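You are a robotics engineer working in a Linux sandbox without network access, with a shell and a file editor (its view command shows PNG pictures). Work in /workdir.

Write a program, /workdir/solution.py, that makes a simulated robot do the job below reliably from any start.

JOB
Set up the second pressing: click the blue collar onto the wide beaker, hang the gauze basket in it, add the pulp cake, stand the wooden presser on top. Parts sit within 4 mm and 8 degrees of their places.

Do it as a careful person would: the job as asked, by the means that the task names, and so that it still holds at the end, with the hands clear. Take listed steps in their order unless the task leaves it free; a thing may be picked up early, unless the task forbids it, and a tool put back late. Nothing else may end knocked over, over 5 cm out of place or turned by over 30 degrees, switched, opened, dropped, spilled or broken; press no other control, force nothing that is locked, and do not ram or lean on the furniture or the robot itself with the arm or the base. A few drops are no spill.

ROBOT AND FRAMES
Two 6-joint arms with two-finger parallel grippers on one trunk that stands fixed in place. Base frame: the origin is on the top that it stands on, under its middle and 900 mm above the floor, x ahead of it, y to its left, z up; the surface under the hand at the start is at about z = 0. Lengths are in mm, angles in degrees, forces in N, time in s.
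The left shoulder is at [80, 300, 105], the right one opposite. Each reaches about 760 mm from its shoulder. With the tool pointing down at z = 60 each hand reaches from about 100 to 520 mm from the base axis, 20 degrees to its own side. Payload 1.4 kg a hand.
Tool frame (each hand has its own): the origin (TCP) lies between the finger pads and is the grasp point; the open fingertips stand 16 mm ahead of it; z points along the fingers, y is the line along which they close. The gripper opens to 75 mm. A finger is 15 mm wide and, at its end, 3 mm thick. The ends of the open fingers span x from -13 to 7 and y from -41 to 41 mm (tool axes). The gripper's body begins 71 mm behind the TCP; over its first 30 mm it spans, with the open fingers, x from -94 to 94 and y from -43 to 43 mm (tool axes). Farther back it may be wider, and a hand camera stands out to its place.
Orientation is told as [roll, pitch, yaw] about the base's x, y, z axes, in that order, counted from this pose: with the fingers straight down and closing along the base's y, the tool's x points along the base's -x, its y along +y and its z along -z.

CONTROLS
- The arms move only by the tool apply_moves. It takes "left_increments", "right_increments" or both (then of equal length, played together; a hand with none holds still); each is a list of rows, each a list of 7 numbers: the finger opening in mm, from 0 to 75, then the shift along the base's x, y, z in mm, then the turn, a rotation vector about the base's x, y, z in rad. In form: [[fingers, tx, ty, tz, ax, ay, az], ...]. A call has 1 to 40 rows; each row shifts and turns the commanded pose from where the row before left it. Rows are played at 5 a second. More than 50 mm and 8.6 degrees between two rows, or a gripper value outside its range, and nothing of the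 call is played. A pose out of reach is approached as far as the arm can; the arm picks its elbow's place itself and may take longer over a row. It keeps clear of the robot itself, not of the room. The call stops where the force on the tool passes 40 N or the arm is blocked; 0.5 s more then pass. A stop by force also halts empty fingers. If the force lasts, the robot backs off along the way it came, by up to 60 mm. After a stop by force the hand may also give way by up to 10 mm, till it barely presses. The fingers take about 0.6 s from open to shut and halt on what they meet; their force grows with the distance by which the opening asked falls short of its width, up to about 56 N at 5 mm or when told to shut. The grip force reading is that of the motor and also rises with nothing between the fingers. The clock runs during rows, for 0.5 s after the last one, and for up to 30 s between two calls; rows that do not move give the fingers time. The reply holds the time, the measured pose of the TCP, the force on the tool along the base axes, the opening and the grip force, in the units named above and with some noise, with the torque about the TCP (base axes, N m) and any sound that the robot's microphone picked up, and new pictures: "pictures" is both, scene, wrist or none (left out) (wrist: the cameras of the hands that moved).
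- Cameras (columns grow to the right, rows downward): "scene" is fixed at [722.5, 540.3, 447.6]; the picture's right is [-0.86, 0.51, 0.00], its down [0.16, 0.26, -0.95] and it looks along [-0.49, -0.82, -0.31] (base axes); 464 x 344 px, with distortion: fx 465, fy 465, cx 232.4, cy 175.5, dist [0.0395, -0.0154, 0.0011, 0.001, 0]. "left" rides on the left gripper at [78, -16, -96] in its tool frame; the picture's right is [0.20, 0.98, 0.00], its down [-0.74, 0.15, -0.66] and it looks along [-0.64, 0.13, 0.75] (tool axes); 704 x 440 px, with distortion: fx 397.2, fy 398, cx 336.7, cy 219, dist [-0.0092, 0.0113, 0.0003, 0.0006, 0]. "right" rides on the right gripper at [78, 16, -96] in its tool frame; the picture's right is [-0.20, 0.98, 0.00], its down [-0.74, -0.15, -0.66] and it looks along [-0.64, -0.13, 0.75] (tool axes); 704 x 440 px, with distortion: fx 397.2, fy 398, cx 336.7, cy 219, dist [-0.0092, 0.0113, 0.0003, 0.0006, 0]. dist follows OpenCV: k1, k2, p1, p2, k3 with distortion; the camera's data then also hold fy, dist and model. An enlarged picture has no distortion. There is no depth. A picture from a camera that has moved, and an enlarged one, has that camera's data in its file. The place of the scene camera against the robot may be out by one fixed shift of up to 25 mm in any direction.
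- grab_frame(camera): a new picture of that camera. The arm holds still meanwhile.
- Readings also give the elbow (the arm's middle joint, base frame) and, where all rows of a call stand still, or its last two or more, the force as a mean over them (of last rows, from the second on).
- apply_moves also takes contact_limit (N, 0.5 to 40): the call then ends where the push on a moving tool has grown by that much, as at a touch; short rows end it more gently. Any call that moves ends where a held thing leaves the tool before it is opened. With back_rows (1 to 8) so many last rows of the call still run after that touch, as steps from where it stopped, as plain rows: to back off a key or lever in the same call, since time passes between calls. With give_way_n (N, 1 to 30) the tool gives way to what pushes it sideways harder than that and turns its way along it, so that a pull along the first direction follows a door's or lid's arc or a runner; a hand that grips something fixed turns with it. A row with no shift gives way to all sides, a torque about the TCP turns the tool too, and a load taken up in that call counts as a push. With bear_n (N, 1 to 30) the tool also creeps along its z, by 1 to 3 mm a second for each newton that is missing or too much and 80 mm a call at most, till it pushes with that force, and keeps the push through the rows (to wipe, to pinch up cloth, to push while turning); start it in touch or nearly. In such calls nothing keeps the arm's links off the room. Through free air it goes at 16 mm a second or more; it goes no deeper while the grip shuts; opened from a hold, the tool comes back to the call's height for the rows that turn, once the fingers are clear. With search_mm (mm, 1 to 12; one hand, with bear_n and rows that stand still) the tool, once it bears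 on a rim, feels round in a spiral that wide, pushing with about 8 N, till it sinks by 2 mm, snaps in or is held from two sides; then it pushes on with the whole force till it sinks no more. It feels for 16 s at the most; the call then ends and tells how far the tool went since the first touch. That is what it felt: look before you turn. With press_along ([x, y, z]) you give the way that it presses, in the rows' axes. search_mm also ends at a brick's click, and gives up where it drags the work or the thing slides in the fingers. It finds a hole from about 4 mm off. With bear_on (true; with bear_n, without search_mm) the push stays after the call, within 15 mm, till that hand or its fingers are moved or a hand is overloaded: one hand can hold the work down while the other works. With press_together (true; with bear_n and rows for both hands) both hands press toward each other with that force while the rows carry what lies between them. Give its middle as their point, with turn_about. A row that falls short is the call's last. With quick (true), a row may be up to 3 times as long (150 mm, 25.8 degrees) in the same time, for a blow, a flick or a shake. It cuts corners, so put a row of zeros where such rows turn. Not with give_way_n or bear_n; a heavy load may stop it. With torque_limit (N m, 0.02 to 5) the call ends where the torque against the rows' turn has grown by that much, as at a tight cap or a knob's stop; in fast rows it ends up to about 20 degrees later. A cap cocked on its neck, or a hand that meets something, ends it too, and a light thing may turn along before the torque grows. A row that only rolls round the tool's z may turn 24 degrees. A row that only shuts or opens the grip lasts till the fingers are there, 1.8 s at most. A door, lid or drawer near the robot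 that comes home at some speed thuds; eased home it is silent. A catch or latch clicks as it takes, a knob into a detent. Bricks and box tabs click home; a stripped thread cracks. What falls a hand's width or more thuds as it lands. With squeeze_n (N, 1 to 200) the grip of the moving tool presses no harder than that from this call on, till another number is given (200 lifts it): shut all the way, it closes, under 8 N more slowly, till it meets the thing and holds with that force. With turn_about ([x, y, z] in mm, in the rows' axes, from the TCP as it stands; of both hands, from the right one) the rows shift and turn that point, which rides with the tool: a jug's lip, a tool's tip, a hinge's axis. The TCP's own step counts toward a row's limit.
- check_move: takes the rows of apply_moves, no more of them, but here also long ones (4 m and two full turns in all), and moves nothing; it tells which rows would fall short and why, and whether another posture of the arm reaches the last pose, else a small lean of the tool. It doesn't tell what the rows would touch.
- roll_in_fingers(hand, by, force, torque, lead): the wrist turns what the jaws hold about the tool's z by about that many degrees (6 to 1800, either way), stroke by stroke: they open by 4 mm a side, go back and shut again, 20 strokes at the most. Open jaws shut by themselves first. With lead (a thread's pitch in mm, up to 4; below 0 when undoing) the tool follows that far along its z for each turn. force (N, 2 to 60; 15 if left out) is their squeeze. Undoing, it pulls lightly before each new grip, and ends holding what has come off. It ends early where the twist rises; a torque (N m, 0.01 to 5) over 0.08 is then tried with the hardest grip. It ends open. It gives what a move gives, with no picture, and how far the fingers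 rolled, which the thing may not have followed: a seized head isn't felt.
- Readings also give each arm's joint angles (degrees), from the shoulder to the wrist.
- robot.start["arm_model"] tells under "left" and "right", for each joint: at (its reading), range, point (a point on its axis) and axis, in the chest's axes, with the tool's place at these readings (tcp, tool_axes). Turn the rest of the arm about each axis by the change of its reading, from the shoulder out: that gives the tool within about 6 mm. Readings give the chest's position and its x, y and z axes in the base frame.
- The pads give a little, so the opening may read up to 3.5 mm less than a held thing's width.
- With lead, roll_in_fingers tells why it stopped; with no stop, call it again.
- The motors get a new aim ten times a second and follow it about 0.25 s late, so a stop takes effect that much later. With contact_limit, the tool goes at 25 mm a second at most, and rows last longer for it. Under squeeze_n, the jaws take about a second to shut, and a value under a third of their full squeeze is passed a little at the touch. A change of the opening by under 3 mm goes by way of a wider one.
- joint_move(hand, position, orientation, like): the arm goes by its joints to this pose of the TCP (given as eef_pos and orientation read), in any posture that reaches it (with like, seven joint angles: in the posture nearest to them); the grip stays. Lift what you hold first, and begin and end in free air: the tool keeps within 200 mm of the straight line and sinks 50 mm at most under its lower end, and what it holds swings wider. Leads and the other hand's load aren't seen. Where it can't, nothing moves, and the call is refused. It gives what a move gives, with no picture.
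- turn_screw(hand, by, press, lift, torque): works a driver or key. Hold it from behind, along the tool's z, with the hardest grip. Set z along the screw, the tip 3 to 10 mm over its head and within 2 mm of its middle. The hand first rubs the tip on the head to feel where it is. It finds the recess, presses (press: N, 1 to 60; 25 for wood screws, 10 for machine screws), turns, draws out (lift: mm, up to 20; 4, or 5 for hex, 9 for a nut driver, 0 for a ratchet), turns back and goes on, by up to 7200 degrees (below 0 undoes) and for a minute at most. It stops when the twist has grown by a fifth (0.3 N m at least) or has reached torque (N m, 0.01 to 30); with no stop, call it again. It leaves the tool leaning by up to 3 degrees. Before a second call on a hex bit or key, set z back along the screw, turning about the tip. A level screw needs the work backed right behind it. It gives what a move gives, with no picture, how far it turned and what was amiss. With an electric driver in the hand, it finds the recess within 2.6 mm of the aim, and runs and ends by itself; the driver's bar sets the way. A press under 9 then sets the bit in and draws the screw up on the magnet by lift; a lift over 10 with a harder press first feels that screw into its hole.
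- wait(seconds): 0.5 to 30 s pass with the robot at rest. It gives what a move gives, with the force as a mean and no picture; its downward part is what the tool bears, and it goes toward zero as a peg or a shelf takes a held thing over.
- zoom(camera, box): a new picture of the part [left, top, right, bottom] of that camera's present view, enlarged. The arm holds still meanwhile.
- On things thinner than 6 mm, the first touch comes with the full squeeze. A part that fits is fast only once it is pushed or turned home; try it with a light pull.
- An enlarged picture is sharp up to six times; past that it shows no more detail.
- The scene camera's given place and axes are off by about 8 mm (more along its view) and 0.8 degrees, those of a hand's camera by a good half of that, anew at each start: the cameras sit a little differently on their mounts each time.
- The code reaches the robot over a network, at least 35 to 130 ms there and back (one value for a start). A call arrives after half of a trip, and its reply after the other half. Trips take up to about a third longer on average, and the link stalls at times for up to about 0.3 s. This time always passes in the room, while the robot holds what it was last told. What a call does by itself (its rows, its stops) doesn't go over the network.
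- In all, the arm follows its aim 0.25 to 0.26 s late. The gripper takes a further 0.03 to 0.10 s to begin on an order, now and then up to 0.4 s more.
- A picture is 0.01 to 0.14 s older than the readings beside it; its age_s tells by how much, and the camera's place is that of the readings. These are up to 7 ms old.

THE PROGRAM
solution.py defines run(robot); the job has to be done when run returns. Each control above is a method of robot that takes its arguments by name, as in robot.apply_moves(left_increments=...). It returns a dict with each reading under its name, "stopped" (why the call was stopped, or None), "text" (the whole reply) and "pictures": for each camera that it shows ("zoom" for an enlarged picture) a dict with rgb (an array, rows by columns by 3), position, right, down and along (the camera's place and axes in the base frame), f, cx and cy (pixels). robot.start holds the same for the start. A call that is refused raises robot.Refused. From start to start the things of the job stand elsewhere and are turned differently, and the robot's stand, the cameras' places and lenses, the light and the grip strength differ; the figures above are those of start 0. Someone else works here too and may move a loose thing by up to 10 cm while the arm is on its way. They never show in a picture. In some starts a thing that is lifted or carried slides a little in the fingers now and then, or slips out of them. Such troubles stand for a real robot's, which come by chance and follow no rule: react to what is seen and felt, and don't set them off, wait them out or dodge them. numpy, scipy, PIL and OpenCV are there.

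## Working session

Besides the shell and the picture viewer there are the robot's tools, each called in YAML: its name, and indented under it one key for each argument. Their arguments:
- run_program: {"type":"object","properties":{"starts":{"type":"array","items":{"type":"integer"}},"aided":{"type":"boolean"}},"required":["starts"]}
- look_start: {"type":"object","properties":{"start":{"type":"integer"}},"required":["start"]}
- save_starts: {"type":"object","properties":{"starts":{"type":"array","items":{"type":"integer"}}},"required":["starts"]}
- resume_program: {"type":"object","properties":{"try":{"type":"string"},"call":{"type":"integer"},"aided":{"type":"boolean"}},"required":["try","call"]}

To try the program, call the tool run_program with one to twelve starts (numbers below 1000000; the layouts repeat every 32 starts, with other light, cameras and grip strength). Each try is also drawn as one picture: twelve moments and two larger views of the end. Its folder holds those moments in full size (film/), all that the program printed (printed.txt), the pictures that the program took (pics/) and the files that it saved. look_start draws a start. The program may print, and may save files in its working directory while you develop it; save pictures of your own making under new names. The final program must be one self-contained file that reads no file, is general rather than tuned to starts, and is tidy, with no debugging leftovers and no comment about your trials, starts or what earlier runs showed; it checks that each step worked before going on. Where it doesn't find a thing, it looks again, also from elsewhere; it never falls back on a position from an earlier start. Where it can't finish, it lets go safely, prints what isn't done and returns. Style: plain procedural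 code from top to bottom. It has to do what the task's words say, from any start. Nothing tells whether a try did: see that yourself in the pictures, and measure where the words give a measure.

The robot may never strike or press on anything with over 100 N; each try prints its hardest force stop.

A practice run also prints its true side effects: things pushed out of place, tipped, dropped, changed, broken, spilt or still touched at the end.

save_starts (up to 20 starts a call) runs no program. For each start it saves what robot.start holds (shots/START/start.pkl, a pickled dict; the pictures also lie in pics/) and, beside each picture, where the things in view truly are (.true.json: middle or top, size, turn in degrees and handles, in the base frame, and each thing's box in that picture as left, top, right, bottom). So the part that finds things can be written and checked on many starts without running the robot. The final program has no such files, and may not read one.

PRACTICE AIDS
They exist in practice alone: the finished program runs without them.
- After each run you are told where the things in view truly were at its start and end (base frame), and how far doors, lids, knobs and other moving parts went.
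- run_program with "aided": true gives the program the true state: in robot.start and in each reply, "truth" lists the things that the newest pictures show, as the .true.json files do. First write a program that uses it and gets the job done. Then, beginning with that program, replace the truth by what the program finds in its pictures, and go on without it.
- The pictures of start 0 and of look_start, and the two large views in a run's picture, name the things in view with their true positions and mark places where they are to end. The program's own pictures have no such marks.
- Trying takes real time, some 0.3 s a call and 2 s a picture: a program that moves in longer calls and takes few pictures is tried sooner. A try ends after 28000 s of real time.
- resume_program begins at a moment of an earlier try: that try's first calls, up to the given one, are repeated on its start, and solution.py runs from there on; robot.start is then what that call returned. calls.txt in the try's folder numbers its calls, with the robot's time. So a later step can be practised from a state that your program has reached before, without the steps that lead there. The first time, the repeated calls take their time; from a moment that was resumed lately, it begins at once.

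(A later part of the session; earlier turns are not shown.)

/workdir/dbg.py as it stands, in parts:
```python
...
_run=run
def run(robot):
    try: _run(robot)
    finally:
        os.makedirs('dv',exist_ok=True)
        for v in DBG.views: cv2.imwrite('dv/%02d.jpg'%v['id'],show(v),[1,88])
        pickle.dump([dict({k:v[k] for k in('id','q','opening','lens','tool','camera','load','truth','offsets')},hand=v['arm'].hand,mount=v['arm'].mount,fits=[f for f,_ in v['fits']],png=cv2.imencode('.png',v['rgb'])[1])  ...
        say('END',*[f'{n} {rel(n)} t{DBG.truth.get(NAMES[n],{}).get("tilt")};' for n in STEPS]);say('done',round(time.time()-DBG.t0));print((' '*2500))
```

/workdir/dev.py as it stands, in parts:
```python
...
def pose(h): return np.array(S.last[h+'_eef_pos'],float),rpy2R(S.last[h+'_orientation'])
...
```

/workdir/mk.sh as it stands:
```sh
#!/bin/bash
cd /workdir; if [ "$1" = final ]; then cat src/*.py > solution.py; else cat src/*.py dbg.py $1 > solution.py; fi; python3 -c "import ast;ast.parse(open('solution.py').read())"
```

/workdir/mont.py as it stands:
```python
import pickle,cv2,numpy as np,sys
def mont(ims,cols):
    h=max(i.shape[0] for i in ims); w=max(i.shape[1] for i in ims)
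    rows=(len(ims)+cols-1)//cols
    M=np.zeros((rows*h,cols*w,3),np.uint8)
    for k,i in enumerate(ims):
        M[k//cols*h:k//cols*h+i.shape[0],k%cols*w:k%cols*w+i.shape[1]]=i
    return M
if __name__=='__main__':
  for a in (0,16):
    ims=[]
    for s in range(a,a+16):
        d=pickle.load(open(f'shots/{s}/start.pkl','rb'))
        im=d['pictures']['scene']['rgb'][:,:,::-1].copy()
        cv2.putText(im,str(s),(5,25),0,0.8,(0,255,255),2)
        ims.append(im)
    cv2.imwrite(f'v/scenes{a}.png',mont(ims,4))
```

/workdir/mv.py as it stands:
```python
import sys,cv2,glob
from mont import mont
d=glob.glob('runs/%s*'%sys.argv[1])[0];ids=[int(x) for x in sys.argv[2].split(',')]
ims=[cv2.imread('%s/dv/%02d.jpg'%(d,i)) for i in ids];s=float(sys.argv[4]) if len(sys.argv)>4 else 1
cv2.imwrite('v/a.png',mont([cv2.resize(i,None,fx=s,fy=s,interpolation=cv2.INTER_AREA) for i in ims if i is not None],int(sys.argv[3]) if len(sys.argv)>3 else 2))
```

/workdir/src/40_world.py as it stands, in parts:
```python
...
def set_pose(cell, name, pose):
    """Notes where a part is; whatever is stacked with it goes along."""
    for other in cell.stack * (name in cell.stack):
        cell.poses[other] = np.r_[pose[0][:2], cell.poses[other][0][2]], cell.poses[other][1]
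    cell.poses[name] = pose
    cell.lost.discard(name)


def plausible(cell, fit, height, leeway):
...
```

run_program:
  starts: [96,111,105,99]
  aided: true

```text
start 96: the program crashed; ended at 52 s after 24 calls; force stops 0; side effects: none; picture: runs/024_start96/film.png
truly, at the start (base frame, mm): wide steel beaker middle [228.0, -285.0, 40.0], turned -90.0 degrees; gauze basket middle [167.0, -464.0, 30.0], turned -86.0 degrees; pulp cake middle [378.0, -369.0, 15.0], turned -87.0 degrees; wooden presser middle [345.0, -255.0, 39.0], turned -90.0 degrees; blue collar middle [171.0, -91.0, 8.0], turned 166.0 degrees; mixer speed dial middle [524.0, -356.0, 89.0], turned to -0.0 degrees (shut 0.0, open 105.0); steel saucer middle [378.0, -369.0, 4.0], turned -87.0 degrees; teaspoon middle [500.0, 265.0, 7.0], turned -6.0 degrees; mixer reset button middle [590.0, -296.0, 86.0], slid to -0.0 (shut 0.0, open 3.0); square bowl middle [341.0, 117.0, 32.0], turned -78.0 degrees; square plate middle [296.0, 156.0, 8.0], turned -85.0 degrees; steel tumbler middle [344.0, -487.0, 53.0], turned -90.0 degrees; strainer middle [447.0, -94.0, 76.0], turned -139.0 degrees; mixer grinder middle [628.0, -402.0, 100.0], turned -132.0 degrees; mixer coupler middle [628.0, -402.0, 184.0], turned to -0.0 degrees (shut 0.0, open 360.0); mixer cord middle [497.0, -523.0, 18.0]
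truly, at the end (base frame, mm): wide steel beaker middle [228.0, -285.0, 40.0], turned -90.0 degrees; gauze basket middle [167.0, -464.0, 30.0], turned -86.0 degrees; pulp cake middle [378.0, -369.0, 15.0], turned -87.0 degrees; wooden presser middle [345.0, -255.0, 39.0], turned -90.0 degrees; blue collar middle [171.0, -91.0, 8.0], turned 166.0 degrees; steel saucer middle [378.0, -369.0, 4.0], turned -87.0 degrees; steel tumbler middle [344.0, -487.0, 53.0], turned -90.0 degrees; square plate middle [296.0, 156.0, 8.0], turned -85.0 degrees; square bowl middle [341.0, 117.0, 32.0], turned -78.0 degrees; chilli paste bowl middle [235.0, 97.0, 18.0], turned -90.0 degrees; mixer speed dial middle [524.0, -356.0, 89.0], turned to -0.0 degrees (shut 0.0, open 105.0); strainer middle [447.0, -94.0, 76.0], turned -139.0 degrees; mixer reset button middle [590.0, -296.0, 86.0], slid to -0.0 (shut 0.0, open 3.0); mixer coupler middle [628.0, -402.0, 184.0], turned to -0.0 degrees (shut 0.0, open 360.0); mixer cord middle [497.0, -523.0, 18.0]; coconut pulp middle [511.0, -40.0, 67.0]
truly, parts that move: mixer speed dial turns from 0 (shut) to 105 (open) degrees: -0 at the start, -0 to -0 on the way, -0 at the end; mixer reset button slides from 0 (shut) to 3 (open) mm: -0 at the start, -0 to -0 on the way, -0 at the end; mixer coupler turns from 0 (shut) to 360 (open) degrees: -0 at the start, -0 to -0 on the way, -0 at the end
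                                                                                                                                                                                                                                                                                                                                                                                                                                                                                                                                                                                                                                                                                                                                                                                                                                                                                                                                                                                                                                                                                                                                                                                                                                                                                                                                                                                                                                                                          
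Traceback (most recent call last):
  File "solution.py", line 1429, in run
    try: _run(robot)
         ~~~~^^^^^^^
  File "solution.py", line 1314, in run
    survey(cell)
    ~~~~~~^^^^^^
  File "solution.py", line 1402, in w
    try: r=fn(*a,**k)
           ~~^^^^^^^^
  File "solution.py", line 792, in survey
    search_for_lost(cell, views)
    ~~~~~~~~~~~~~~~^^^^^^^^^^^^^
  File "solution.py", line 780, in search_for_lost
    search(cell, name, views)
    ~~~~~~^^^^^^^^^^^^^^^^^^^
  File "solution.py", line 750, in search
    set_pose(cell, name, level(clearest["pose"], height))
    ~~~~~~~~^^^^^^^^^^^^^^^^^^^^^^^^^^^^^^^^^^^^^^^^^^^^^
  File "solution.py", line 713, in set_pose
    cell.poses[other] = np.r_[pose[0][:2], cell.poses[other][0][2]], cell.poses[other][1]
                                           ~~~~~~~~~~^^^^^^^
KeyError: 'beaker'

start 111: the program crashed; ended at 54 s after 24 calls; force stops 0; side effects: none; picture: runs/024_start111/film.png
truly, at the start (base frame, mm): wide steel beaker middle [228.0, 15.0, 40.0], turned -90.0 degrees; gauze basket middle [118.0, -148.0, 30.0], turned -39.0 degrees; pulp cake middle [372.0, -74.0, 15.0], turned -94.0 degrees; wooden presser middle [345.0, 45.0, 39.0], turned -90.0 degrees; blue collar middle [302.0, 183.0, 8.0], turned 180.0 degrees; strainer middle [447.0, 206.0, 76.0], turned -140.0 degrees; coconut pulp middle [513.0, 259.0, 67.0]; steel tumbler middle [344.0, -187.0, 53.0], turned -90.0 degrees; steel pot middle [513.0, 261.0, 50.0], turned -90.0 degrees; mixer cord middle [497.0, -223.0, 18.0]; square bowl middle [341.0, 417.0, 32.0], turned -78.0 degrees; kitchen scale tare button middle [545.0, -364.0, 19.0], slid to -0.0 (shut 0.0, open 2.0); garlic bowl middle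 [220.0, -330.0, 12.0], turned -90.0 degrees; chilli paste bowl middle [235.0, 397.0, 18.0], turned -90.0 degrees; square plate middle [296.0, 456.0, 8.0], turned -85.0 degrees; steel saucer middle [372.0, -74.0, 4.0], turned -94.0 degrees
truly, at the end (base frame, mm): wide steel beaker middle [228.0, 15.0, 40.0], turned -90.0 degrees; gauze basket middle [118.0, -148.0, 30.0], turned -39.0 degrees; pulp cake middle [372.0, -74.0, 15.0], turned -94.0 degrees; wooden presser middle [345.0, 45.0, 39.0], turned -90.0 degrees; blue collar middle [302.0, 183.0, 8.0], turned 180.0 degrees; garlic bowl middle [220.0, -330.0, 12.0], turned -90.0 degrees; steel tumbler middle [344.0, -187.0, 53.0], turned -90.0 degrees; chilli paste bowl middle [235.0, 397.0, 18.0], turned -90.0 degrees; square bowl middle [341.0, 417.0, 32.0], turned -78.0 degrees; mixer plug middle [260.0, -573.0, 210.0], turned -180.0 degrees; strainer middle [447.0, 206.0, 76.0], turned -140.0 degrees; socket switch middle [182.0, -580.0, 209.0], turned to 8.0 degrees (shut -8.0, open 8.0); square plate middle [296.0, 456.0, 8.0], turned -85.0 degrees; coconut pulp middle [513.0, 259.0, 67.0]; steel pot middle [513.0, 261.0, 50.0], turned -90.0 degrees; mixer cord middle [497.0, -223.0, 18.0]
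truly, parts that move: kitchen scale tare button slides from 0 (shut) to 2 (open) mm: -0 at the start, -0 to -0 on the way, -0 at the end; mixer reset button slides from 0 (shut) to 3 (open) mm: -0 at the start, -0 to -0 on the way, -0 at the end; mixer speed dial turns from 0 (shut) to 105 (open) degrees: -0 at the start, -0 to -0 on the way, -0 at the end; socket switch turns from -8 (shut) to 8 (open) degrees: 8 at the start, 8 to 8 on the way, 8 at the end
                                                                                                                                                                                                                                                                                                                                                                                                                                                                                                                                                                                                                                                                                                                                                                                                                                                                                                                                                                                                                                                                                                                                                                                                                                                                                                                                                                                                                                                                          
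Traceback (most recent call last):
  File "solution.py", line 1429, in run
    try: _run(robot)
         ~~~~^^^^^^^
  File "solution.py", line 1314, in run
    survey(cell)
    ~~~~~~^^^^^^
  File "solution.py", line 1402, in w
    try: r=fn(*a,**k)
           ~~^^^^^^^^
  File "solution.py", line 792, in survey
    search_for_lost(cell, views)
    ~~~~~~~~~~~~~~~^^^^^^^^^^^^^
  File "solution.py", line 780, in search_for_lost
    search(cell, name, views)
    ~~~~~~^^^^^^^^^^^^^^^^^^^
  File "solution.py", line 750, in search
    set_pose(cell, name, level(clearest["pose"], height))
    ~~~~~~~~^^^^^^^^^^^^^^^^^^^^^^^^^^^^^^^^^^^^^^^^^^^^^
  File "solution.py", line 713, in set_pose
    cell.poses[other] = np.r_[pose[0][:2], cell.poses[other][0][2]], cell.poses[other][1]
                                           ~~~~~~~~~~^^^^^^^
KeyError: 'beaker'

start 105: the program crashed; ended at 53 s after 24 calls; force stops 0; side effects: none; picture: runs/024_start105/film.png
truly, at the start (base frame, mm): wide steel beaker middle [228.0, -185.0, 40.0], turned -90.0 degrees; gauze basket middle [211.0, -354.0, 30.0], turned -94.0 degrees; pulp cake middle [383.0, -283.0, 15.0], turned -88.0 degrees; wooden presser middle [345.0, -155.0, 39.0], turned -90.0 degrees; blue collar middle [135.0, -9.0, 8.0], turned 93.0 degrees; steel saucer middle [383.0, -283.0, 4.0], turned -88.0 degrees; square bowl middle [341.0, 217.0, 32.0], turned -78.0 degrees; steel tumbler middle [344.0, -387.0, 53.0], turned -90.0 degrees; mixer speed dial middle [524.0, -256.0, 89.0], turned to -0.0 degrees (shut 0.0, open 105.0); square plate middle [296.0, 256.0, 8.0], turned -85.0 degrees; teaspoon middle [500.0, 365.0, 7.0], turned -6.0 degrees; mixer cord middle [497.0, -423.0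, 18.0]; chilli paste bowl middle [235.0, 197.0, 18.0], turned -90.0 degrees; mixer grinder middle [628.0, -302.0, 100.0], turned -132.0 degrees; coconut pulp middle [511.0, 60.0, 67.0]; steel pot middle [513.0, 61.0, 50.0], turned -90.0 degrees
truly, at the end (base frame, mm): wide steel beaker middle [228.0, -185.0, 40.0], turned -90.0 degrees; gauze basket middle [211.0, -354.0, 30.0], turned -94.0 degrees; pulp cake middle [383.0, -283.0, 15.0], turned -88.0 degrees; wooden presser middle [345.0, -155.0, 39.0], turned -90.0 degrees; blue collar middle [135.0, -9.0, 8.0], turned 93.0 degrees; steel tumbler middle [344.0, -387.0, 53.0], turned -90.0 degrees; square bowl middle [341.0, 217.0, 32.0], turned -78.0 degrees; square plate middle [296.0, 256.0, 8.0], turned -85.0 degrees; chilli paste bowl middle [235.0, 197.0, 18.0], turned -90.0 degrees; steel saucer middle [383.0, -283.0, 4.0], turned -88.0 degrees; mixer speed dial middle [524.0, -256.0, 89.0], turned to -0.0 degrees (shut 0.0, open 105.0); peeled garlic clove middle [210.0, -528.0, 8.0]; garlic bowl middle [220.0, -530.0, 12.0], turned -90.0 degrees; peeled garlic clove middle [230.0, -531.0, 8.0]; mixer cord middle [497.0, -423.0, 18.0]; teaspoon middle [500.0, 365.0, 7.0], turned -6.0 degrees
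truly, parts that move: mixer speed dial turns from 0 (shut) to 105 (open) degrees: -0 at the start, -0 to -0 on the way, -0 at the end; kitchen scale tare button slides from 0 (shut) to 2 (open) mm: -0 at the start, -0 to -0 on the way, -0 at the end; mixer reset button slides from 0 (shut) to 3 (open) mm: -0 at the start, -0 to -0 on the way, -0 at the end
                                                                                                                                                                                                                                                                                                                                                                                                                                                                                                                                                                                                                                                                                                                                                                                                                                                                                                                                                                                                                                                                                                                                                                                                                                                                                                                                                                                                                                                                          
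Traceback (most recent call last):
  File "solution.py", line 1429, in run
    try: _run(robot)
         ~~~~^^^^^^^
  File "solution.py", line 1314, in run
    survey(cell)
    ~~~~~~^^^^^^
  File "solution.py", line 1402, in w
    try: r=fn(*a,**k)
           ~~^^^^^^^^
  File "solution.py", line 792, in survey
    search_for_lost(cell, views)
    ~~~~~~~~~~~~~~~^^^^^^^^^^^^^
  File "solution.py", line 780, in search_for_lost
    search(cell, name, views)
    ~~~~~~^^^^^^^^^^^^^^^^^^^
  File "solution.py", line 750, in search
    set_pose(cell, name, level(clearest["pose"], height))
    ~~~~~~~~^^^^^^^^^^^^^^^^^^^^^^^^^^^^^^^^^^^^^^^^^^^^^
  File "solution.py", line 713, in set_pose
    cell.poses[other] = np.r_[pose[0][:2], cell.poses[other][0][2]], cell.poses[other][1]
                                           ~~~~~~~~~~^^^^^^^
KeyError: 'beaker'

start 99: the program crashed; ended at 52 s after 24 calls; force stops 0; side effects: none; picture: runs/024_start99/film.png
truly, at the start (base frame, mm): wide steel beaker middle [228.0, 65.0, 40.0], turned -90.0 degrees; gauze basket middle [189.0, -119.0, 30.0], turned -93.0 degrees; pulp cake middle [361.0, -11.0, 15.0], turned -85.0 degrees; wooden presser middle [345.0, 95.0, 39.0], turned -90.0 degrees; blue collar middle [237.0, 260.0, 8.0], turned 165.0 degrees; strainer middle [447.0, 257.0, 76.0], turned -139.0 degrees; coconut pulp middle [511.0, 311.0, 67.0]; steel pot middle [513.0, 311.0, 50.0], turned -90.0 degrees; kitchen scale tare button middle [545.0, -314.0, 19.0], slid to -0.0 (shut 0.0, open 2.0); steel tumbler middle [344.0, -137.0, 53.0], turned -90.0 degrees; mixer cord middle [497.0, -173.0, 18.0]; square bowl middle [341.0, 467.0, 32.0], turned -78.0 degrees; garlic bowl middle [220.0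, -280.0, 12.0], turned -90.0 degrees; chilli paste bowl middle [235.0, 447.0, 18.0], turned -90.0 degrees; kitchen scale middle [600.0, -400.0, 9.0], turned 180.0 degrees; square plate middle [296.0, 506.0, 8.0], turned -85.0 degrees
truly, at the end (base frame, mm): wide steel beaker middle [228.0, 65.0, 40.0], turned -90.0 degrees; gauze basket middle [189.0, -119.0, 30.0], turned -93.0 degrees; pulp cake middle [361.0, -11.0, 15.0], turned -85.0 degrees; wooden presser middle [345.0, 95.0, 39.0], turned -90.0 degrees; blue collar middle [237.0, 260.0, 8.0], turned 165.0 degrees; mixer plug middle [260.0, -523.0, 210.0], turned -180.0 degrees; garlic bowl middle [220.0, -280.0, 12.0], turned -90.0 degrees; steel tumbler middle [344.0, -137.0, 53.0], turned -90.0 degrees; strainer middle [447.0, 257.0, 76.0], turned -139.0 degrees; chilli paste bowl middle [235.0, 447.0, 18.0], turned -90.0 degrees; square bowl middle [341.0, 467.0, 32.0], turned -78.0 degrees; coconut pulp middle [511.0, 311.0, 67.0]; square plate middle [296.0, 506.0, 8.0], turned -85.0 degrees; steel pot middle [513.0, 311.0, 50.0], turned -90.0 degrees; mixer cord middle [497.0, -173.0, 18.0]; kitchen scale tare button middle [545.0, -314.0, 19.0], slid to -0.0 (shut 0.0, open 2.0)
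truly, parts that move: kitchen scale tare button slides from 0 (shut) to 2 (open) mm: -0 at the start, -0 to -0 on the way, -0 at the end; socket switch turns from -8 (shut) to 8 (open) degrees: 8 at the start, 8 to 8 on the way, 8 at the end; mixer reset button slides from 0 (shut) to 3 (open) mm: -0 at the start, -0 to -0 on the way, -0 at the end; mixer speed dial turns from 0 (shut) to 105 (open) degrees: -0 at the start, -0 to -0 on the way, -0 at the end
                                                                                                                                                                                                                                                                                                                                                                                                                                                                                                                                                                                                                                                                                                                                                                                                                                                                                                                                                                                                                                                                                                                                                                                                                                                                                                                                                                                                                                                                          
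Traceback (most recent call last):
  File "solution.py", line 1429, in run
    try: _run(robot)
         ~~~~^^^^^^^
  File "solution.py", line 1314, in run
    survey(cell)
    ~~~~~~^^^^^^
  File "solution.py", line 1402, in w
    try: r=fn(*a,**k)
           ~~^^^^^^^^
  File "solution.py", line 792, in survey
    search_for_lost(cell, views)
    ~~~~~~~~~~~~~~~^^^^^^^^^^^^^
  File "solution.py", line 780, in search_for_lost
    search(cell, name, views)
    ~~~~~~^^^^^^^^^^^^^^^^^^^
  File "solution.py", line 750, in search
    set_pose(cell, name, level(clearest["pose"], height))
    ~~~~~~~~^^^^^^^^^^^^^^^^^^^^^^^^^^^^^^^^^^^^^^^^^^^^^
  File "solution.py", line 713, in set_pose
    cell.poses[other] = np.r_[pose[0][:2], cell.poses[other][0][2]], cell.poses[other][1]
                                           ~~~~~~~~~~^^^^^^^
KeyError: 'beaker'
```

```bash
cd /workdir && python3 - <<'E'
p='src/40_world.py';s=open(p).read()
s=s.replace('''    for other in cell.stack * (name in cell.stack):
        cell.poses[other] = np.r_[pose[0][:2], cell.poses[other][0][2]], cell.poses[other][1]
    cell.poses[name] = pose
''','''    cell.poses[name] = pose
    for other in cell.stack * (name in cell.stack):
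        cell.poses[other] = np.r_[pose[0][:2], cell.poses[other][0][2]], cell.poses[other][1]
''')
open(p,'w').write(s)
p='dbg.py';s=open(p).read()
s=s.replace("""    try: _run(robot)
""","""    try: _run(robot)
    except Exception:
        import traceback;print('CRASH',traceback.format_exc()[-1500:])
""")
s=s.replace("print((' '*2500))","print(('\\n'*2500))")
open(p,'w').write(s)
E
./mk.sh; wc -l src/*; sed -i 's/ | sed .s\/  \*/ | grep -v "^$" | sed '"'"'s\/  */' lg.sh; cat lg.sh
```

```text
  179 src/10_head.py
  184 src/20_arms.py
  279 src/30_vision.py
  157 src/40_world.py
  175 src/50_plan.py
  352 src/60_job.py
 1326 total
#!/bin/bash
# lg.sh RUNGLOB from to : compact log
f=$(ls -d runs/$1*)/printed.txt
awk -v a="$2" -v b="$3" 'BEGIN{on=(a=="")} a!=""&&$0~a{on=1} b!=""&&on&&$0~b{exit} on' $f | awk '/^ *fit /{k=$2; if(k==last){buf=$0; next} if(buf!="")print buf; buf=$0; last=k; next} {if(buf!="")print buf; buf=""; last=""; print}' | grep -v "^$" | sed 's/  */ /g; s/\[ /[/g' | cut -c1-200
```

run_program:
  starts: [111]
  aided: true

```text
start 111: the program ran to its end; ended at 355 s after 229 calls; force stops 0; side effects: none; picture: runs/025_start111/film.png
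truly, at the start (base frame, mm): wide steel beaker middle [228.0, 15.0, 40.0], turned -90.0 degrees; gauze basket middle [118.0, -148.0, 30.0], turned -39.0 degrees; pulp cake middle [372.0, -74.0, 15.0], turned -94.0 degrees; wooden presser middle [345.0, 45.0, 39.0], turned -90.0 degrees; blue collar middle [302.0, 183.0, 8.0], turned 180.0 degrees; strainer middle [447.0, 206.0, 76.0], turned -140.0 degrees; coconut pulp middle [513.0, 259.0, 67.0]; steel tumbler middle [344.0, -187.0, 53.0], turned -90.0 degrees; steel pot middle [513.0, 261.0, 50.0], turned -90.0 degrees; mixer cord middle [497.0, -223.0, 18.0]; square bowl middle [341.0, 417.0, 32.0], turned -78.0 degrees; kitchen scale tare button middle [545.0, -364.0, 19.0], slid to -0.0 (shut 0.0, open 2.0); garlic bowl middle [220.0, -330.0, 12.0], turned -90.0 degrees; chilli paste bowl middle [235.0, 397.0, 18.0], turned -90.0 degrees; square plate middle [296.0, 456.0, 8.0], turned -85.0 degrees; steel saucer middle [372.0, -74.0, 4.0], turned -94.0 degrees
truly, at the end (base frame, mm): wide steel beaker middle [228.0, 15.0, 40.0], turned -90.0 degrees; gauze basket middle [242.0, -19.0, 75.0], turned -68.0 degrees; pulp cake middle [231.0, 5.0, 62.0], turned -32.0 degrees; wooden presser middle [345.0, 45.0, 39.0], turned -90.0 degrees; blue collar middle [234.0, 47.0, 78.0], turned 79.0 degrees; steel tumbler middle [341.0, -186.0, 53.0], turned -84.0 degrees; garlic bowl middle [220.0, -330.0, 12.0], turned -90.0 degrees; chilli paste bowl middle [235.0, 397.0, 18.0], turned -90.0 degrees; mixer plug middle [260.0, -573.0, 210.0], turned -180.0 degrees; square bowl middle [341.0, 417.0, 32.0], turned -78.0 degrees; strainer middle [447.0, 206.0, 76.0], turned -140.0 degrees; socket switch middle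 [182.0, -580.0, 209.0], turned to 8.0 degrees (shut -8.0, open 8.0); square plate middle [296.0, 456.0, 8.0], turned -85.0 degrees; coconut pulp middle [513.0, 259.0, 67.0]; steel pot middle [513.0, 261.0, 50.0], turned -90.0 degrees; mixer cord middle [497.0, -223.0, 18.0]
truly, parts that move: kitchen scale tare button slides from 0 (shut) to 2 (open) mm: -0 at the start, -0 to -0 on the way, -0 at the end; mixer reset button slides from 0 (shut) to 3 (open) mm: -0 at the start, -0 to -0 on the way, -0 at the end; mixer speed dial turns from 0 (shut) to 105 (open) degrees: -0 at the start, -0 to -0 on the way, -0 at the end; socket switch turns from -8 (shut) to 8 (open) degrees: 8 at the start, 8 to 8 on the way, 8 at the end; mixer coupler turns from 0 (shut) to 360 (open) degrees: -0 at the start, -0 to -0 on the way, -0 at the end
```

```bash
cd /workdir && ./lg.sh 025_start111 "" "in_place cake" | grep -v "^ H"; ./lg.sh 025_start111 "in_place cake" | grep -v "^ H" | head -20
```

```text
> survey t 0
errors [1. 0.5 -0.7 1.5 3.4 -1.7 0. -0.3 0.1 0.2 0.6 -1. ] [-0.1 0.6 -0.4 1.5 -2.4 0.2 0.1 -0.3 -0. 0.8 -0.6 -1.6]
collar [335.3 182. 0. ] -180 2 err [0.8 -1. 0. ]
basket [90.2 -127.5 0. ] -40 2 err [-0.2 -1.9 0. ]
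presser [342. 43.2 0. ] 0 4 err [-3. -1.8 0. ]
beaker [227.2 13.3 0. ] 0 4 err [-0.8 -1.7 0. ]
cake [371.8 -74.5 0. ] 0 2 err [-0.2 -0.5 -2. ]
clutter tumbler [344.7 -189.5] -0; tumbler [343.4 -189.1] -0; pot [511.4 258.8] -142; pot [511.4 260.5] -140;
> do_step collar t 91
 > plan_transfer collar t 91
 plan left cost 5.2 side 1.0 pitch 8.0 pick_yaw 45.0 put_yaw -30.0
 > pick t 106
 > sight beaker t 106
 view 10 call 26 tcp [171.8 20.8 157.4] open 46.6 F [-1.5, 3.1, -2.8] 0.0 collar [334.5 183. 0. ] t0
 fit beaker seen 0.92 sup 0.98 [224.9 10.5 0.4] tilt [1.5 1. ] moved [-1.5 -0.9 0.4] err [-3.1 -4.5 0.4]
 > sight collar t 113
 view 11 call 28 tcp [288.2 169.5 151.9] open 46.6 F [2.8, -1.4, 0.9] 0.0 collar [334.5 183. 0. ] t0
 fit collar seen 0.97 sup 0.89 [334.7 182.3 -1.7] tilt [0.9 0.4] moved [0.5 -0.3 -1.7] err [0.2 -0.7 -1.7]
 view 12 call 31 tcp [297.6 218.2 44.7] open 46.6 F [-0.1, -1.1, 1.8] 0.0 collar [272.4 256.7 0. ] t0
 fit collar seen 0.59 sup 0.07 [335.9 177.3 -0.4] tilt [0.2 -0.1] moved [1. -5.1 -0.4] err [63.4 -79.4 -0.4]
Trying the collar again: the collar isn't under the hand.
 > plan_transfer collar t 130
 plan left cost 5.6 side 1.0 pitch 8.0 pick_yaw 45.0 put_yaw -30.0
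 > pick t 132
 > sight beaker t 132
 view 13 call 34 tcp [174.5 20.4 155.9] open 46.6 F [-1.2, 4.4, -1.3] 0.1 collar [272.4 256.7 0. ] t0
 fit beaker seen 0.91 sup 0.99 [225.1 11.4 0.8] tilt [1.4 0.7] moved [-1.3 -1.2 0.8] err [-2.9 -3.6 0.8]
 > sight collar t 138
 view 14 call 36 tcp [264.1 181.7 164.8] open 46.6 F [2.9, -1.0, 1.9] 0.0 collar [272.4 256.7 0. ] t0
 fit collar seen 0.92 sup 0.89 [272.9 255.9 -1. ] tilt [0.8 0.3] moved [-0.2 0.5 -1. ] err [0.4 -0.8 -1. ]
 view 15 call 38 tcp [341.1 127. 156. ] open 46.6 F [-1.7, 3.7, -3.2] 0.0 collar [272.4 256.7 0. ] t0
 fit collar seen 0.97 sup 0.93 [272.3 256.5 -0.3] tilt [0.8 -0.1] moved [0.3 -0.2 -0.3] err [-0.1 -0.2 -0.3]
Trying the collar again: the collar isn't where it was.
 > plan_transfer collar t 151
 plan left cost 4.1 side -1.0 pitch 8.0 pick_yaw 30.0 put_yaw -60.0
 > pick t 154
 > sight beaker t 154
 view 16 call 40 tcp [137. -9.1 195.1] open 46.6 F [-0.9, 4.4, -3.4] 0.0 collar [272.4 256.7 0. ] t0
 fit beaker seen 0.98 sup 1.0 [225.7 11. 1. ] tilt [1.2 0.7] moved [-1.7 -0.2 1. ] err [-2.3 -4. 1. ]
 > sight collar t 161
 view 17 call 42 tcp [324.9 157.7 184.2] open 46.6 F [2.6, -1.4, 1.7] 0.0 collar [272.4 256.7 0. ] t0
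 fit collar seen 1.0 sup 0.96 [272.5 255.9 -0.3] tilt [0.7 0.3] moved [-0.8 0.4 -0.3] err [0.1 -0.8 -0.3]
 view 18 call 45 tcp [297.1 211.8 47. ] open 46.6 F [0.7, 0.8, 1.1] 0.0 collar [272.4 256.7 0. ] t0
 fit collar seen 0.81 sup 0.74 [272.7 257.8 -1.5] tilt [0.5 -0.4] moved [0.2 1.8 -1.5] err [0.3 1.1 -1.5]
 > put t 188
 view 19 call 55 tcp [182.3 -11.2 123.7] open 21.8 F [1.6, -3.9, 1.7] 31.9 collar [228.8 14.1 98. ] t2
 fit collar seen 0.65 sup 0.77 [228.7 11.7 102.1] tilt [-1.3 0.3] moved [2.1 -1.5 -2.3] err [-0.1 -2.4 4.1]
 fit beaker seen 0.49 sup 0.96 [226.9 11.5 1.3] tilt [0.5 0.7] moved [0.1 -1.8 1.3] err [-1.1 -3.5 1.3]
 view 20 call 57 tcp [180.1 -11.7 122.5] open 21.8 F [-0.8, -0.7, 0.5] 30.8 collar [226.8 13.1 97. ] t1
 fit collar seen 0.65 sup 0.75 [226.2 11.1 100.2] tilt [-0.5 0.5] moved [-0. 0. 0.] err [-0.6 -2. 3.2]
 fit beaker seen 0.4 sup 0.95 [227. 11.8 0.7] tilt [0.3 0.6] moved [0.2 -1.4 0.7] err [-1. -3.2 0.7]
 LINE collar True err [0.4 1.1 2.5] pre [0.6 -0.3 3.2]
 TEXT heard: snap
 relax [8.3 -10.4 -11.3] F [-3.9, 6.1, 1.9]
 LOWER collar True rel [-0.2 0.1 0. ] est [-0.8 0.7 1.1]
 > in_place collar t 225
 view 21 call 74 tcp [201. -52.3 173.5] open 0.1 F [-2.8, 2.4, -2.8] 30.1 collar [227.8 15.1 70. ] t0
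 fit collar seen 0.93 sup 0.67 [225.7 12.3 71.1] tilt [1. 0.6] moved [-0.5 -0.4 1.1] err [-2.1 -2.8 1.1]
 SEAT collar [-1.1 -1. 1.1 1. 0.6] true [-0.2 0.1 0. ] 0
> do_step basket t 229
 > plan_transfer basket t 229
 plan left cost 19.3 side 1.0 pitch 15.0 pick_yaw -75.0 put_yaw -105.0
 > pick t 243
 > sight collar t 243
 view 22 call 76 tcp [308.2 35.9 143. ] open 26.0 F [4.0, -3.2, 1.7] 0.0 basket [90.4 -125.7 0. ] t0
 fit collar seen 0.92 sup 0.85 [227.2 12.8 71.7] tilt [0.7 0.6] moved [-0.7 -1.9 -2.9] err [-0.6 -2.3 1.7]
 > sight basket t 250
 view 23 call 78 tcp [179.4 -59.1 171.5] open 26.0 F [-0.2, 5.0, -3.1] 0.0 basket [90.4 -125.7 0. ] t0
 fit basket seen 0.9 sup 0.65 [87. -129.3 3.3] tilt [0.8 1.6] moved [-1.6 -4. -3.7] err [-3.4 -3.6 3.3]
 view 24 call 81 tcp [124.4 -117.7 84.7] open 26.0 F [2.2, -5.6, 1.1] 0.0 basket [90.4 -125.7 0. ] t0
 fit basket seen 0.82 sup 0.7 [87.2 -130.5 3.3] tilt [1.5 1.2] moved [-1.7 -0.6 3.3] err [-3.3 -4.8 3.3]
 SWERVE [12.5 21.7 0. ]
 > put t 280
 view 25 call 93 tcp [265.3 4.4 174.6] open 3.5 F [1.5, -4.4, 2.3] 24.0 basket [227.7 11.9 111. ] t0
 fit basket seen 0.82 sup 0.71 [227.6 8.4 109.3] tilt [1.6 0.6] moved [-0.3 -2.4 -1.3] err [-0.1 -3.6 -1.7]
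 fit collar seen 0.13 sup 0.73 [227.7 12.8 70.2] tilt [0.3 0.1] moved [0.5 0. 0.2] err [-0.1 -2.3 0.2]
 view 26 call 95 tcp [264.4 9.3 167.4] open 2.9 F [2.9, -2.9, 0.8] 22.8 basket [226.7 16.9 100. ] t2
 fit basket seen 0.83 sup 0.73 [228.2 11.9 100.5] tilt [0.5 1.8] moved [-0.6 -1.7 -0.6] err [1.5 -5. 0.5]
 fit collar seen 0.15 sup 0.86 [228.4 12. 70.2] tilt [0.3 0.2] moved [1.2 -0.8 0.2] err [0.6 -3.1 0.2]
 LINE basket True err [1.4 -1.6 0.5] pre [2.6 -2.4 0.7]
 relax [6.1 3.7 2.9] F [2.4, -4.1, 0.2]
 LOWER basket True rel [0.5 0. 0. ] est [0.1 -0.5 -1. ]
 > in_place basket t 314
 view 27 call 110 tcp [228.6 -42.2 152.4] open 0.0 F [-0.5, 5.0, -2.0] 43.9 basket [229.3 16.1 45. ] t0
 fit basket seen 0.45 sup 0.71 [229.7 14. 43.3] tilt [-3.3 -6.6] moved [2.8 5.6 4.1] err [0.4 -2.1 -1.7]
 SEAT basket [2.4 1.2 -1.7 -3.3 -6.6] true [1.5 1. 0. ] 0
 view 28 call 112 tcp [283. 0.6 236.4] open 0.0 F [-0.8, -1.0, -1.8] 44.5 basket [229.3 16.1 45. ] t0
 fit basket seen 1.0 sup 0.72 [229.6 12.4 43.2] tilt [1.4 0.3] moved [-2.3 -0.3 -1.8] err [0.3 -3.8 -1.8]
 SEAT basket [2.3 -0.4 -1.8 1.4 0.3] true [1.5 1. 0. ] 0
> do_step cake t 325
 > plan_transfer cake t 325
 plan left cost 17.5 side 1.0 pitch 15.0 pick_yaw -120.0 put_yaw -60.0
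 > pick t 328
 > sight basket t 328
 view 29 call 114 tcp [210.2 21.6 156.9] open 74.3 F [1.0, -3.1, 1.3] 0.1 cake [372. -74. 2.] t0
 fit basket seen 0.96 sup 0.68 [230. 11.5 42.6] tilt [-0.4 0.9] moved [0.9 -2.1 -2.4] err [0.7 -4.7 -2.4]
 > sight cake t 336
 view 30 call 116 tcp [403.1 -14.4 159.1] open 74.3 F [-5.5, 4.6, -2.7] 0.0 cake [372. -74. 2.] t0
 fit cake seen 1.0 sup 0.77 [371.4 -78.9 -1.8] tilt [-0.2 -0.2] moved [-0.9 -2.8 -1.8] err [-0.6 -4.9 -3.8]
 relax [-12.4 1.6 -9.6] F [-1.5, 3.8, -0.8]
 MISS 118 [0.2 -1.6 4. 0.1 -0.1 -0.1] F [-1.1, 0.6, -0.8]
 view 31 call 120 tcp [372.4 -76.5 54.5] open 74.3 F [1.3, -0.6, 1.9] 0.1 cake [372. -74. 2.] t0
 fit cake seen 1.0 sup 0.82 [369.4 -77.9 -1.1] tilt [-0.1 -0.1] moved [-2.1 0.9 -1.1] err [-2.6 -3.9 -3.1]
 relax [-6.4 0.6 11.8] F [3.1, -1.6, -0.2]
 MISS 128 [0.4 -1.5 4.1 -1.9 -0. -0.2] F [-3.2, 3.3, -2.8]
 > put t 380
 view 32 call 131 tcp [228. 13.4 153.9] open 50.2 F [0.4, 0.5, -2.2] 14.7 cake [226. 16. 122.] t4
 fit cake seen 0.78 sup 0.78 [228.6 12.9 126.2] tilt [-0.2 0.4] moved [-1. 1.8 -1.3] err [2.6 -3.1 4.2]
 fit basket seen 0.64 sup 0.68 [230.1 12. 43.9] tilt [0.8 0.2] moved [0.1 0.5 -1.1] err [0.8 -4.2 -1.1]
 view 33 call 133 tcp [228.4 12.4 147.6] open 50.2 F [0.1, 0.9, 0.8] 15.0 cake [228. 14. 116.] t4
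 fit cake seen 0.81 sup 0.74 [229.8 11.2 119.3] tilt [-0.6 1.4] moved [0.7 -0.7 -0.7] err [1.8 -2.8 3.3]
 fit basket seen 0.65 sup 0.7 [229. 12.4 43.6] tilt [0.9 0.2] moved [-1. 1. -1.4] err [-0.3 -3.7 -1.4]
 LINE cake True err [2.1 0.9 4.7] pre [1.1 1.9 3.3]
 relax [3.6 2.5 -8.2] F [-1.0, 0.4, 0.3]
 LOWER cake True rel [-1.3 0.9 22. ] est [0.7 0.8 25.7]
 > in_place cake t 428
 view 34 call 149 tcp [202.9 -18.4 176.1] open 0.0 F [-2.6, 4.2, -3.3] 45.7 cake [231. 5. 49.] t0
 fit basket seen 0.96 sup 0.76 [229.6 9.9 42.4] tilt [-0.4 0.6] moved [-0.4 -1.6 -2.6] err [0.9 -4. -2.6]
 fit cake seen 0.72 sup 0.94 [228.1 2.4 53.5] tilt [0.1 0.2] moved [0.1 0. -0.1] err [-2.9 -2.6 4.5]
 SEAT cake None true [2.3 -8.9 0. ] 0
 view 35 call 151 tcp [257.5 18.9 230.5] open 0.0 F [2.5, -1.9, 1.9] 46.0 cake [231. 5. 49.] t0
 fit basket seen 1.0 sup 0.69 [229.4 11.2 42.2] tilt [0.7 0. ] moved [-0.2 1.3 -2.8] err [0.7 -2.8 -2.8]
 fit cake seen 1.0 sup 0.86 [232. 1.1 46.6] tilt [0.4 0.1] moved [0.2 -0.9 0.4] err [1. -3.9 -2.4]
 SEAT cake [2.6 -10.1 0.4 0.4 0.1] true [2.3 -8.9 0. ] 0
 < in_place False
 > in_place cake t 440
 view 36 call 153 tcp [270.7 1.2 188. ] open 0.0 F [0.9, -0.1, 1.8] 45.7 cake [231. 5. 49.] t0
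 fit basket seen 1.0 sup 0.47 [230.8 7.1 40.5] tilt [-3. 6.] moved [1.4 -4.1 -4.5] err [2.1 -6.8 -4.5]
 fit cake seen 1.0 sup 0.9 [230.3 1.3 47. ] tilt [-0. -0.] moved [0.2 -0.7 0.3] err [-0.7 -3.7 -2. ]
 SEAT cake [2.7 -10. 0.3 -0. -0. ] true [2.3 -8.9 0. ] 0
 view 37 call 155 tcp [260.2 -19.7 170.9] open 0.0 F [-4.7, 2.8, -2.7] 46.3 cake [231. 5. 49.] t0
 fit basket seen 1.0 sup 0.75 [228.3 10.2 42. ] tilt [-1. 1.3] moved [0.8 -1.1 -3. ] err [-0.4 -3.7 -3. ]
 fit cake seen 1.0 sup 0.84 [230.4 0.3 45.8] tilt [-0.2 0.4] moved [0.5 -1.1 -0.1] err [-0.6 -4.7 -3.2]
 SEAT cake [2.1 -9.9 -0.1 -0.2 0.4] true [2.3 -8.9 0. ] 0
 < in_place False
```

```bash
cd /workdir && ./lg.sh 025_start111 "view 31" "view 34" | grep "^ H" | cut -c1-120; sed -n 143,150p runs/025_start111/calls.txt | cut -c1-250; ls runs/025_start111/film; python3 mv.py 025_start111 32,33,34,35 2 0.8
```

```text
 H 126 rel [142.7 -90.1 -21. ] t 268.3 z 51 inhand [4.8 -0. 8.9] tilt 0 open 50.2
 H 127 rel [144.7 -91.1 71. ] t 271.0 z 149 inhand [3.8 -1.9 10.2] tilt 8 open 50.2
 H 128 rel [144.7 -92.1 77. ] t 272.5 z 154 inhand [2.2 -1.7 9. ] tilt 9 open 50.2
 H 129 rel [-1.3 0.9 66. ] t 276.6 z 147 inhand [6.7 0.3 15.6] tilt 3 open 50.2
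 H 130 rel [-3.3 -0.1 73. ] t 277.6 z 154 inhand [7.5 -0. 15.5] tilt 4 open 50.2
 H 131 rel [-3.3 -0.1 73. ] t 278.5 z 154 inhand [7.5 -0.3 15.5] tilt 4 open 50.2
 H 132 rel [-1.3 -1.1 67. ] t 279.8 z 148 inhand [6.8 1. 15.8] tilt 4 open 50.2
 H 133 rel [-1.3 -2.1 67. ] t 280.7 z 148 inhand [5.9 0.5 15.6] tilt 4 open 50.2
 H 134 rel [-2.3 0.9 59. ] t 282.0 z 138 inhand [7.1 1.3 15.1] tilt 2 open 50.2
 H 135 rel [-1.3 -1.1 55. ] t 283.1 z 135 inhand [6.2 1.3 16. ] tilt 2 open 50.2
 H 136 rel [-2.3 -0.1 50. ] t 284.2 z 130 inhand [6.9 0.6 15.9] tilt 2 open 50.2
 H 137 rel [-2.3 -1.1 47. ] t 285.2 z 127 inhand [6.5 0.1 15.7] tilt 2 open 50.2
 H 138 rel [-2.3 -0.1 42. ] t 286.3 z 122 inhand [7.4 0.7 15.7] tilt 2 open 50.2
 H 139 rel [-2.3 -0.1 36. ] t 287.3 z 116 inhand [6.9 0.7 16. ] tilt 2 open 50.2
 H 140 rel [-2.3 -1.1 33. ] t 288.4 z 114 inhand [6.8 0.9 15.5] tilt 2 open 50.2
 H 141 rel [-1.3 -0.1 30. ] t 289.5 z 110 inhand [6.4 1.2 15. ] tilt 2 open 50.2
 H 142 rel [-1.3 0.9 27. ] t 290.5 z 107 inhand [6.9 1.7 15.9] tilt 2 open 50.2
 H 143 rel [-1.3 0.9 22. ] t 291.6 z 102 inhand [7. 1.7 15.9] tilt 2 open 50.2
 H 144 rel [-1.3 0.9 22. ] t 292.7 z 102 inhand [7.1 1.1 15.4] tilt 2 open 50.2
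 H 145 rel [-0.3 0.9 0. ] t 294.1 z 102 inhand [11.4 -0. 38. ] tilt 0 open 54.0
143 241.8 s check_move
144 242.0 s check_move
145 245.7 s apply_moves
146 246.6 s apply_moves
147 247.0 s check_move
148 250.5 s apply_moves
149 251.3 s apply_moves
150 254.5 s apply_moves
00_0s.png
01_17s.png
02_44s.png
03_80s.png
04_100s.png
05_121s.png
06_150s.png
07_177s.png
08_211s.png
09_247s.png
10_308s.png
11_355s.png
```

View /workdir/v/a.png

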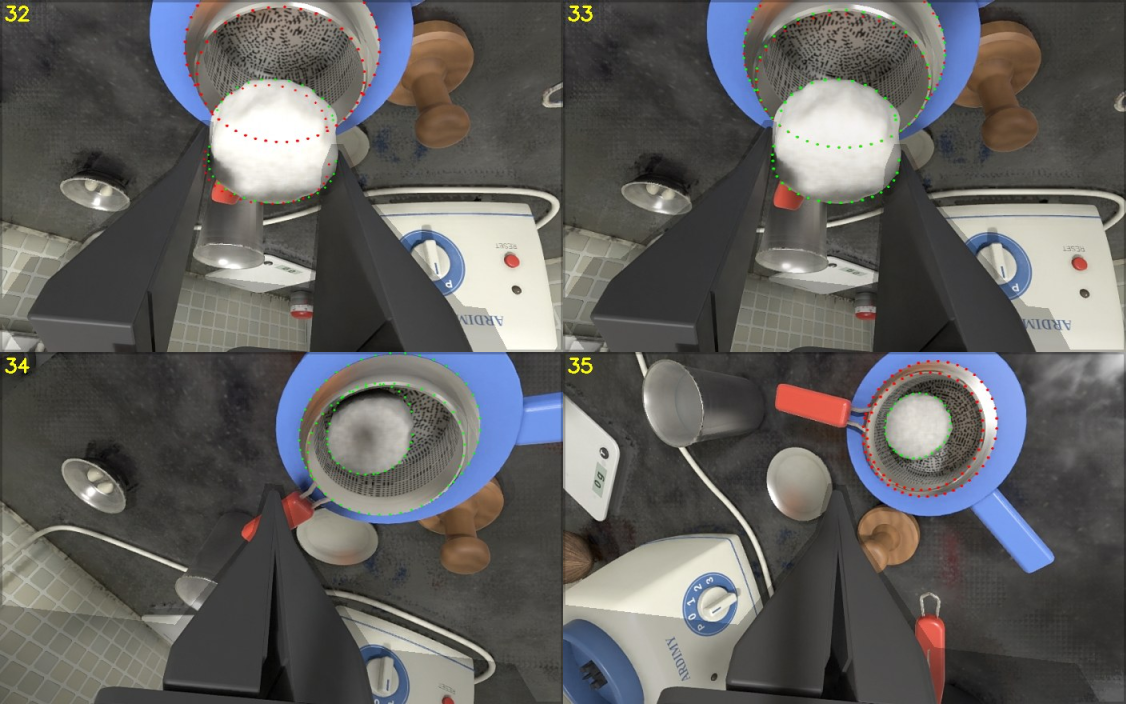

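```bash
cd /workdir && python3 - <<'E'
import cv2,numpy as np
a=[cv2.imread('runs/025_start111/film/%s.png'%n) for n in('00_0s','08_211s','09_247s','10_308s')];print(a[0].shape)
h,w=a[0].shape[:2]
b=[cv2.resize(i[int(.3*h):int(.8*h),int(.2*w):int(.75*w)],(600,int(600*.5*h/(.55*w))),interpolation=cv2.INTER_CUBIC) for i in a]
cv2.imwrite('v/a.png',np.vstack([np.hstack(b[:2]),np.hstack(b[2:])]))
E
```

```text
(400, 640, 3)
```

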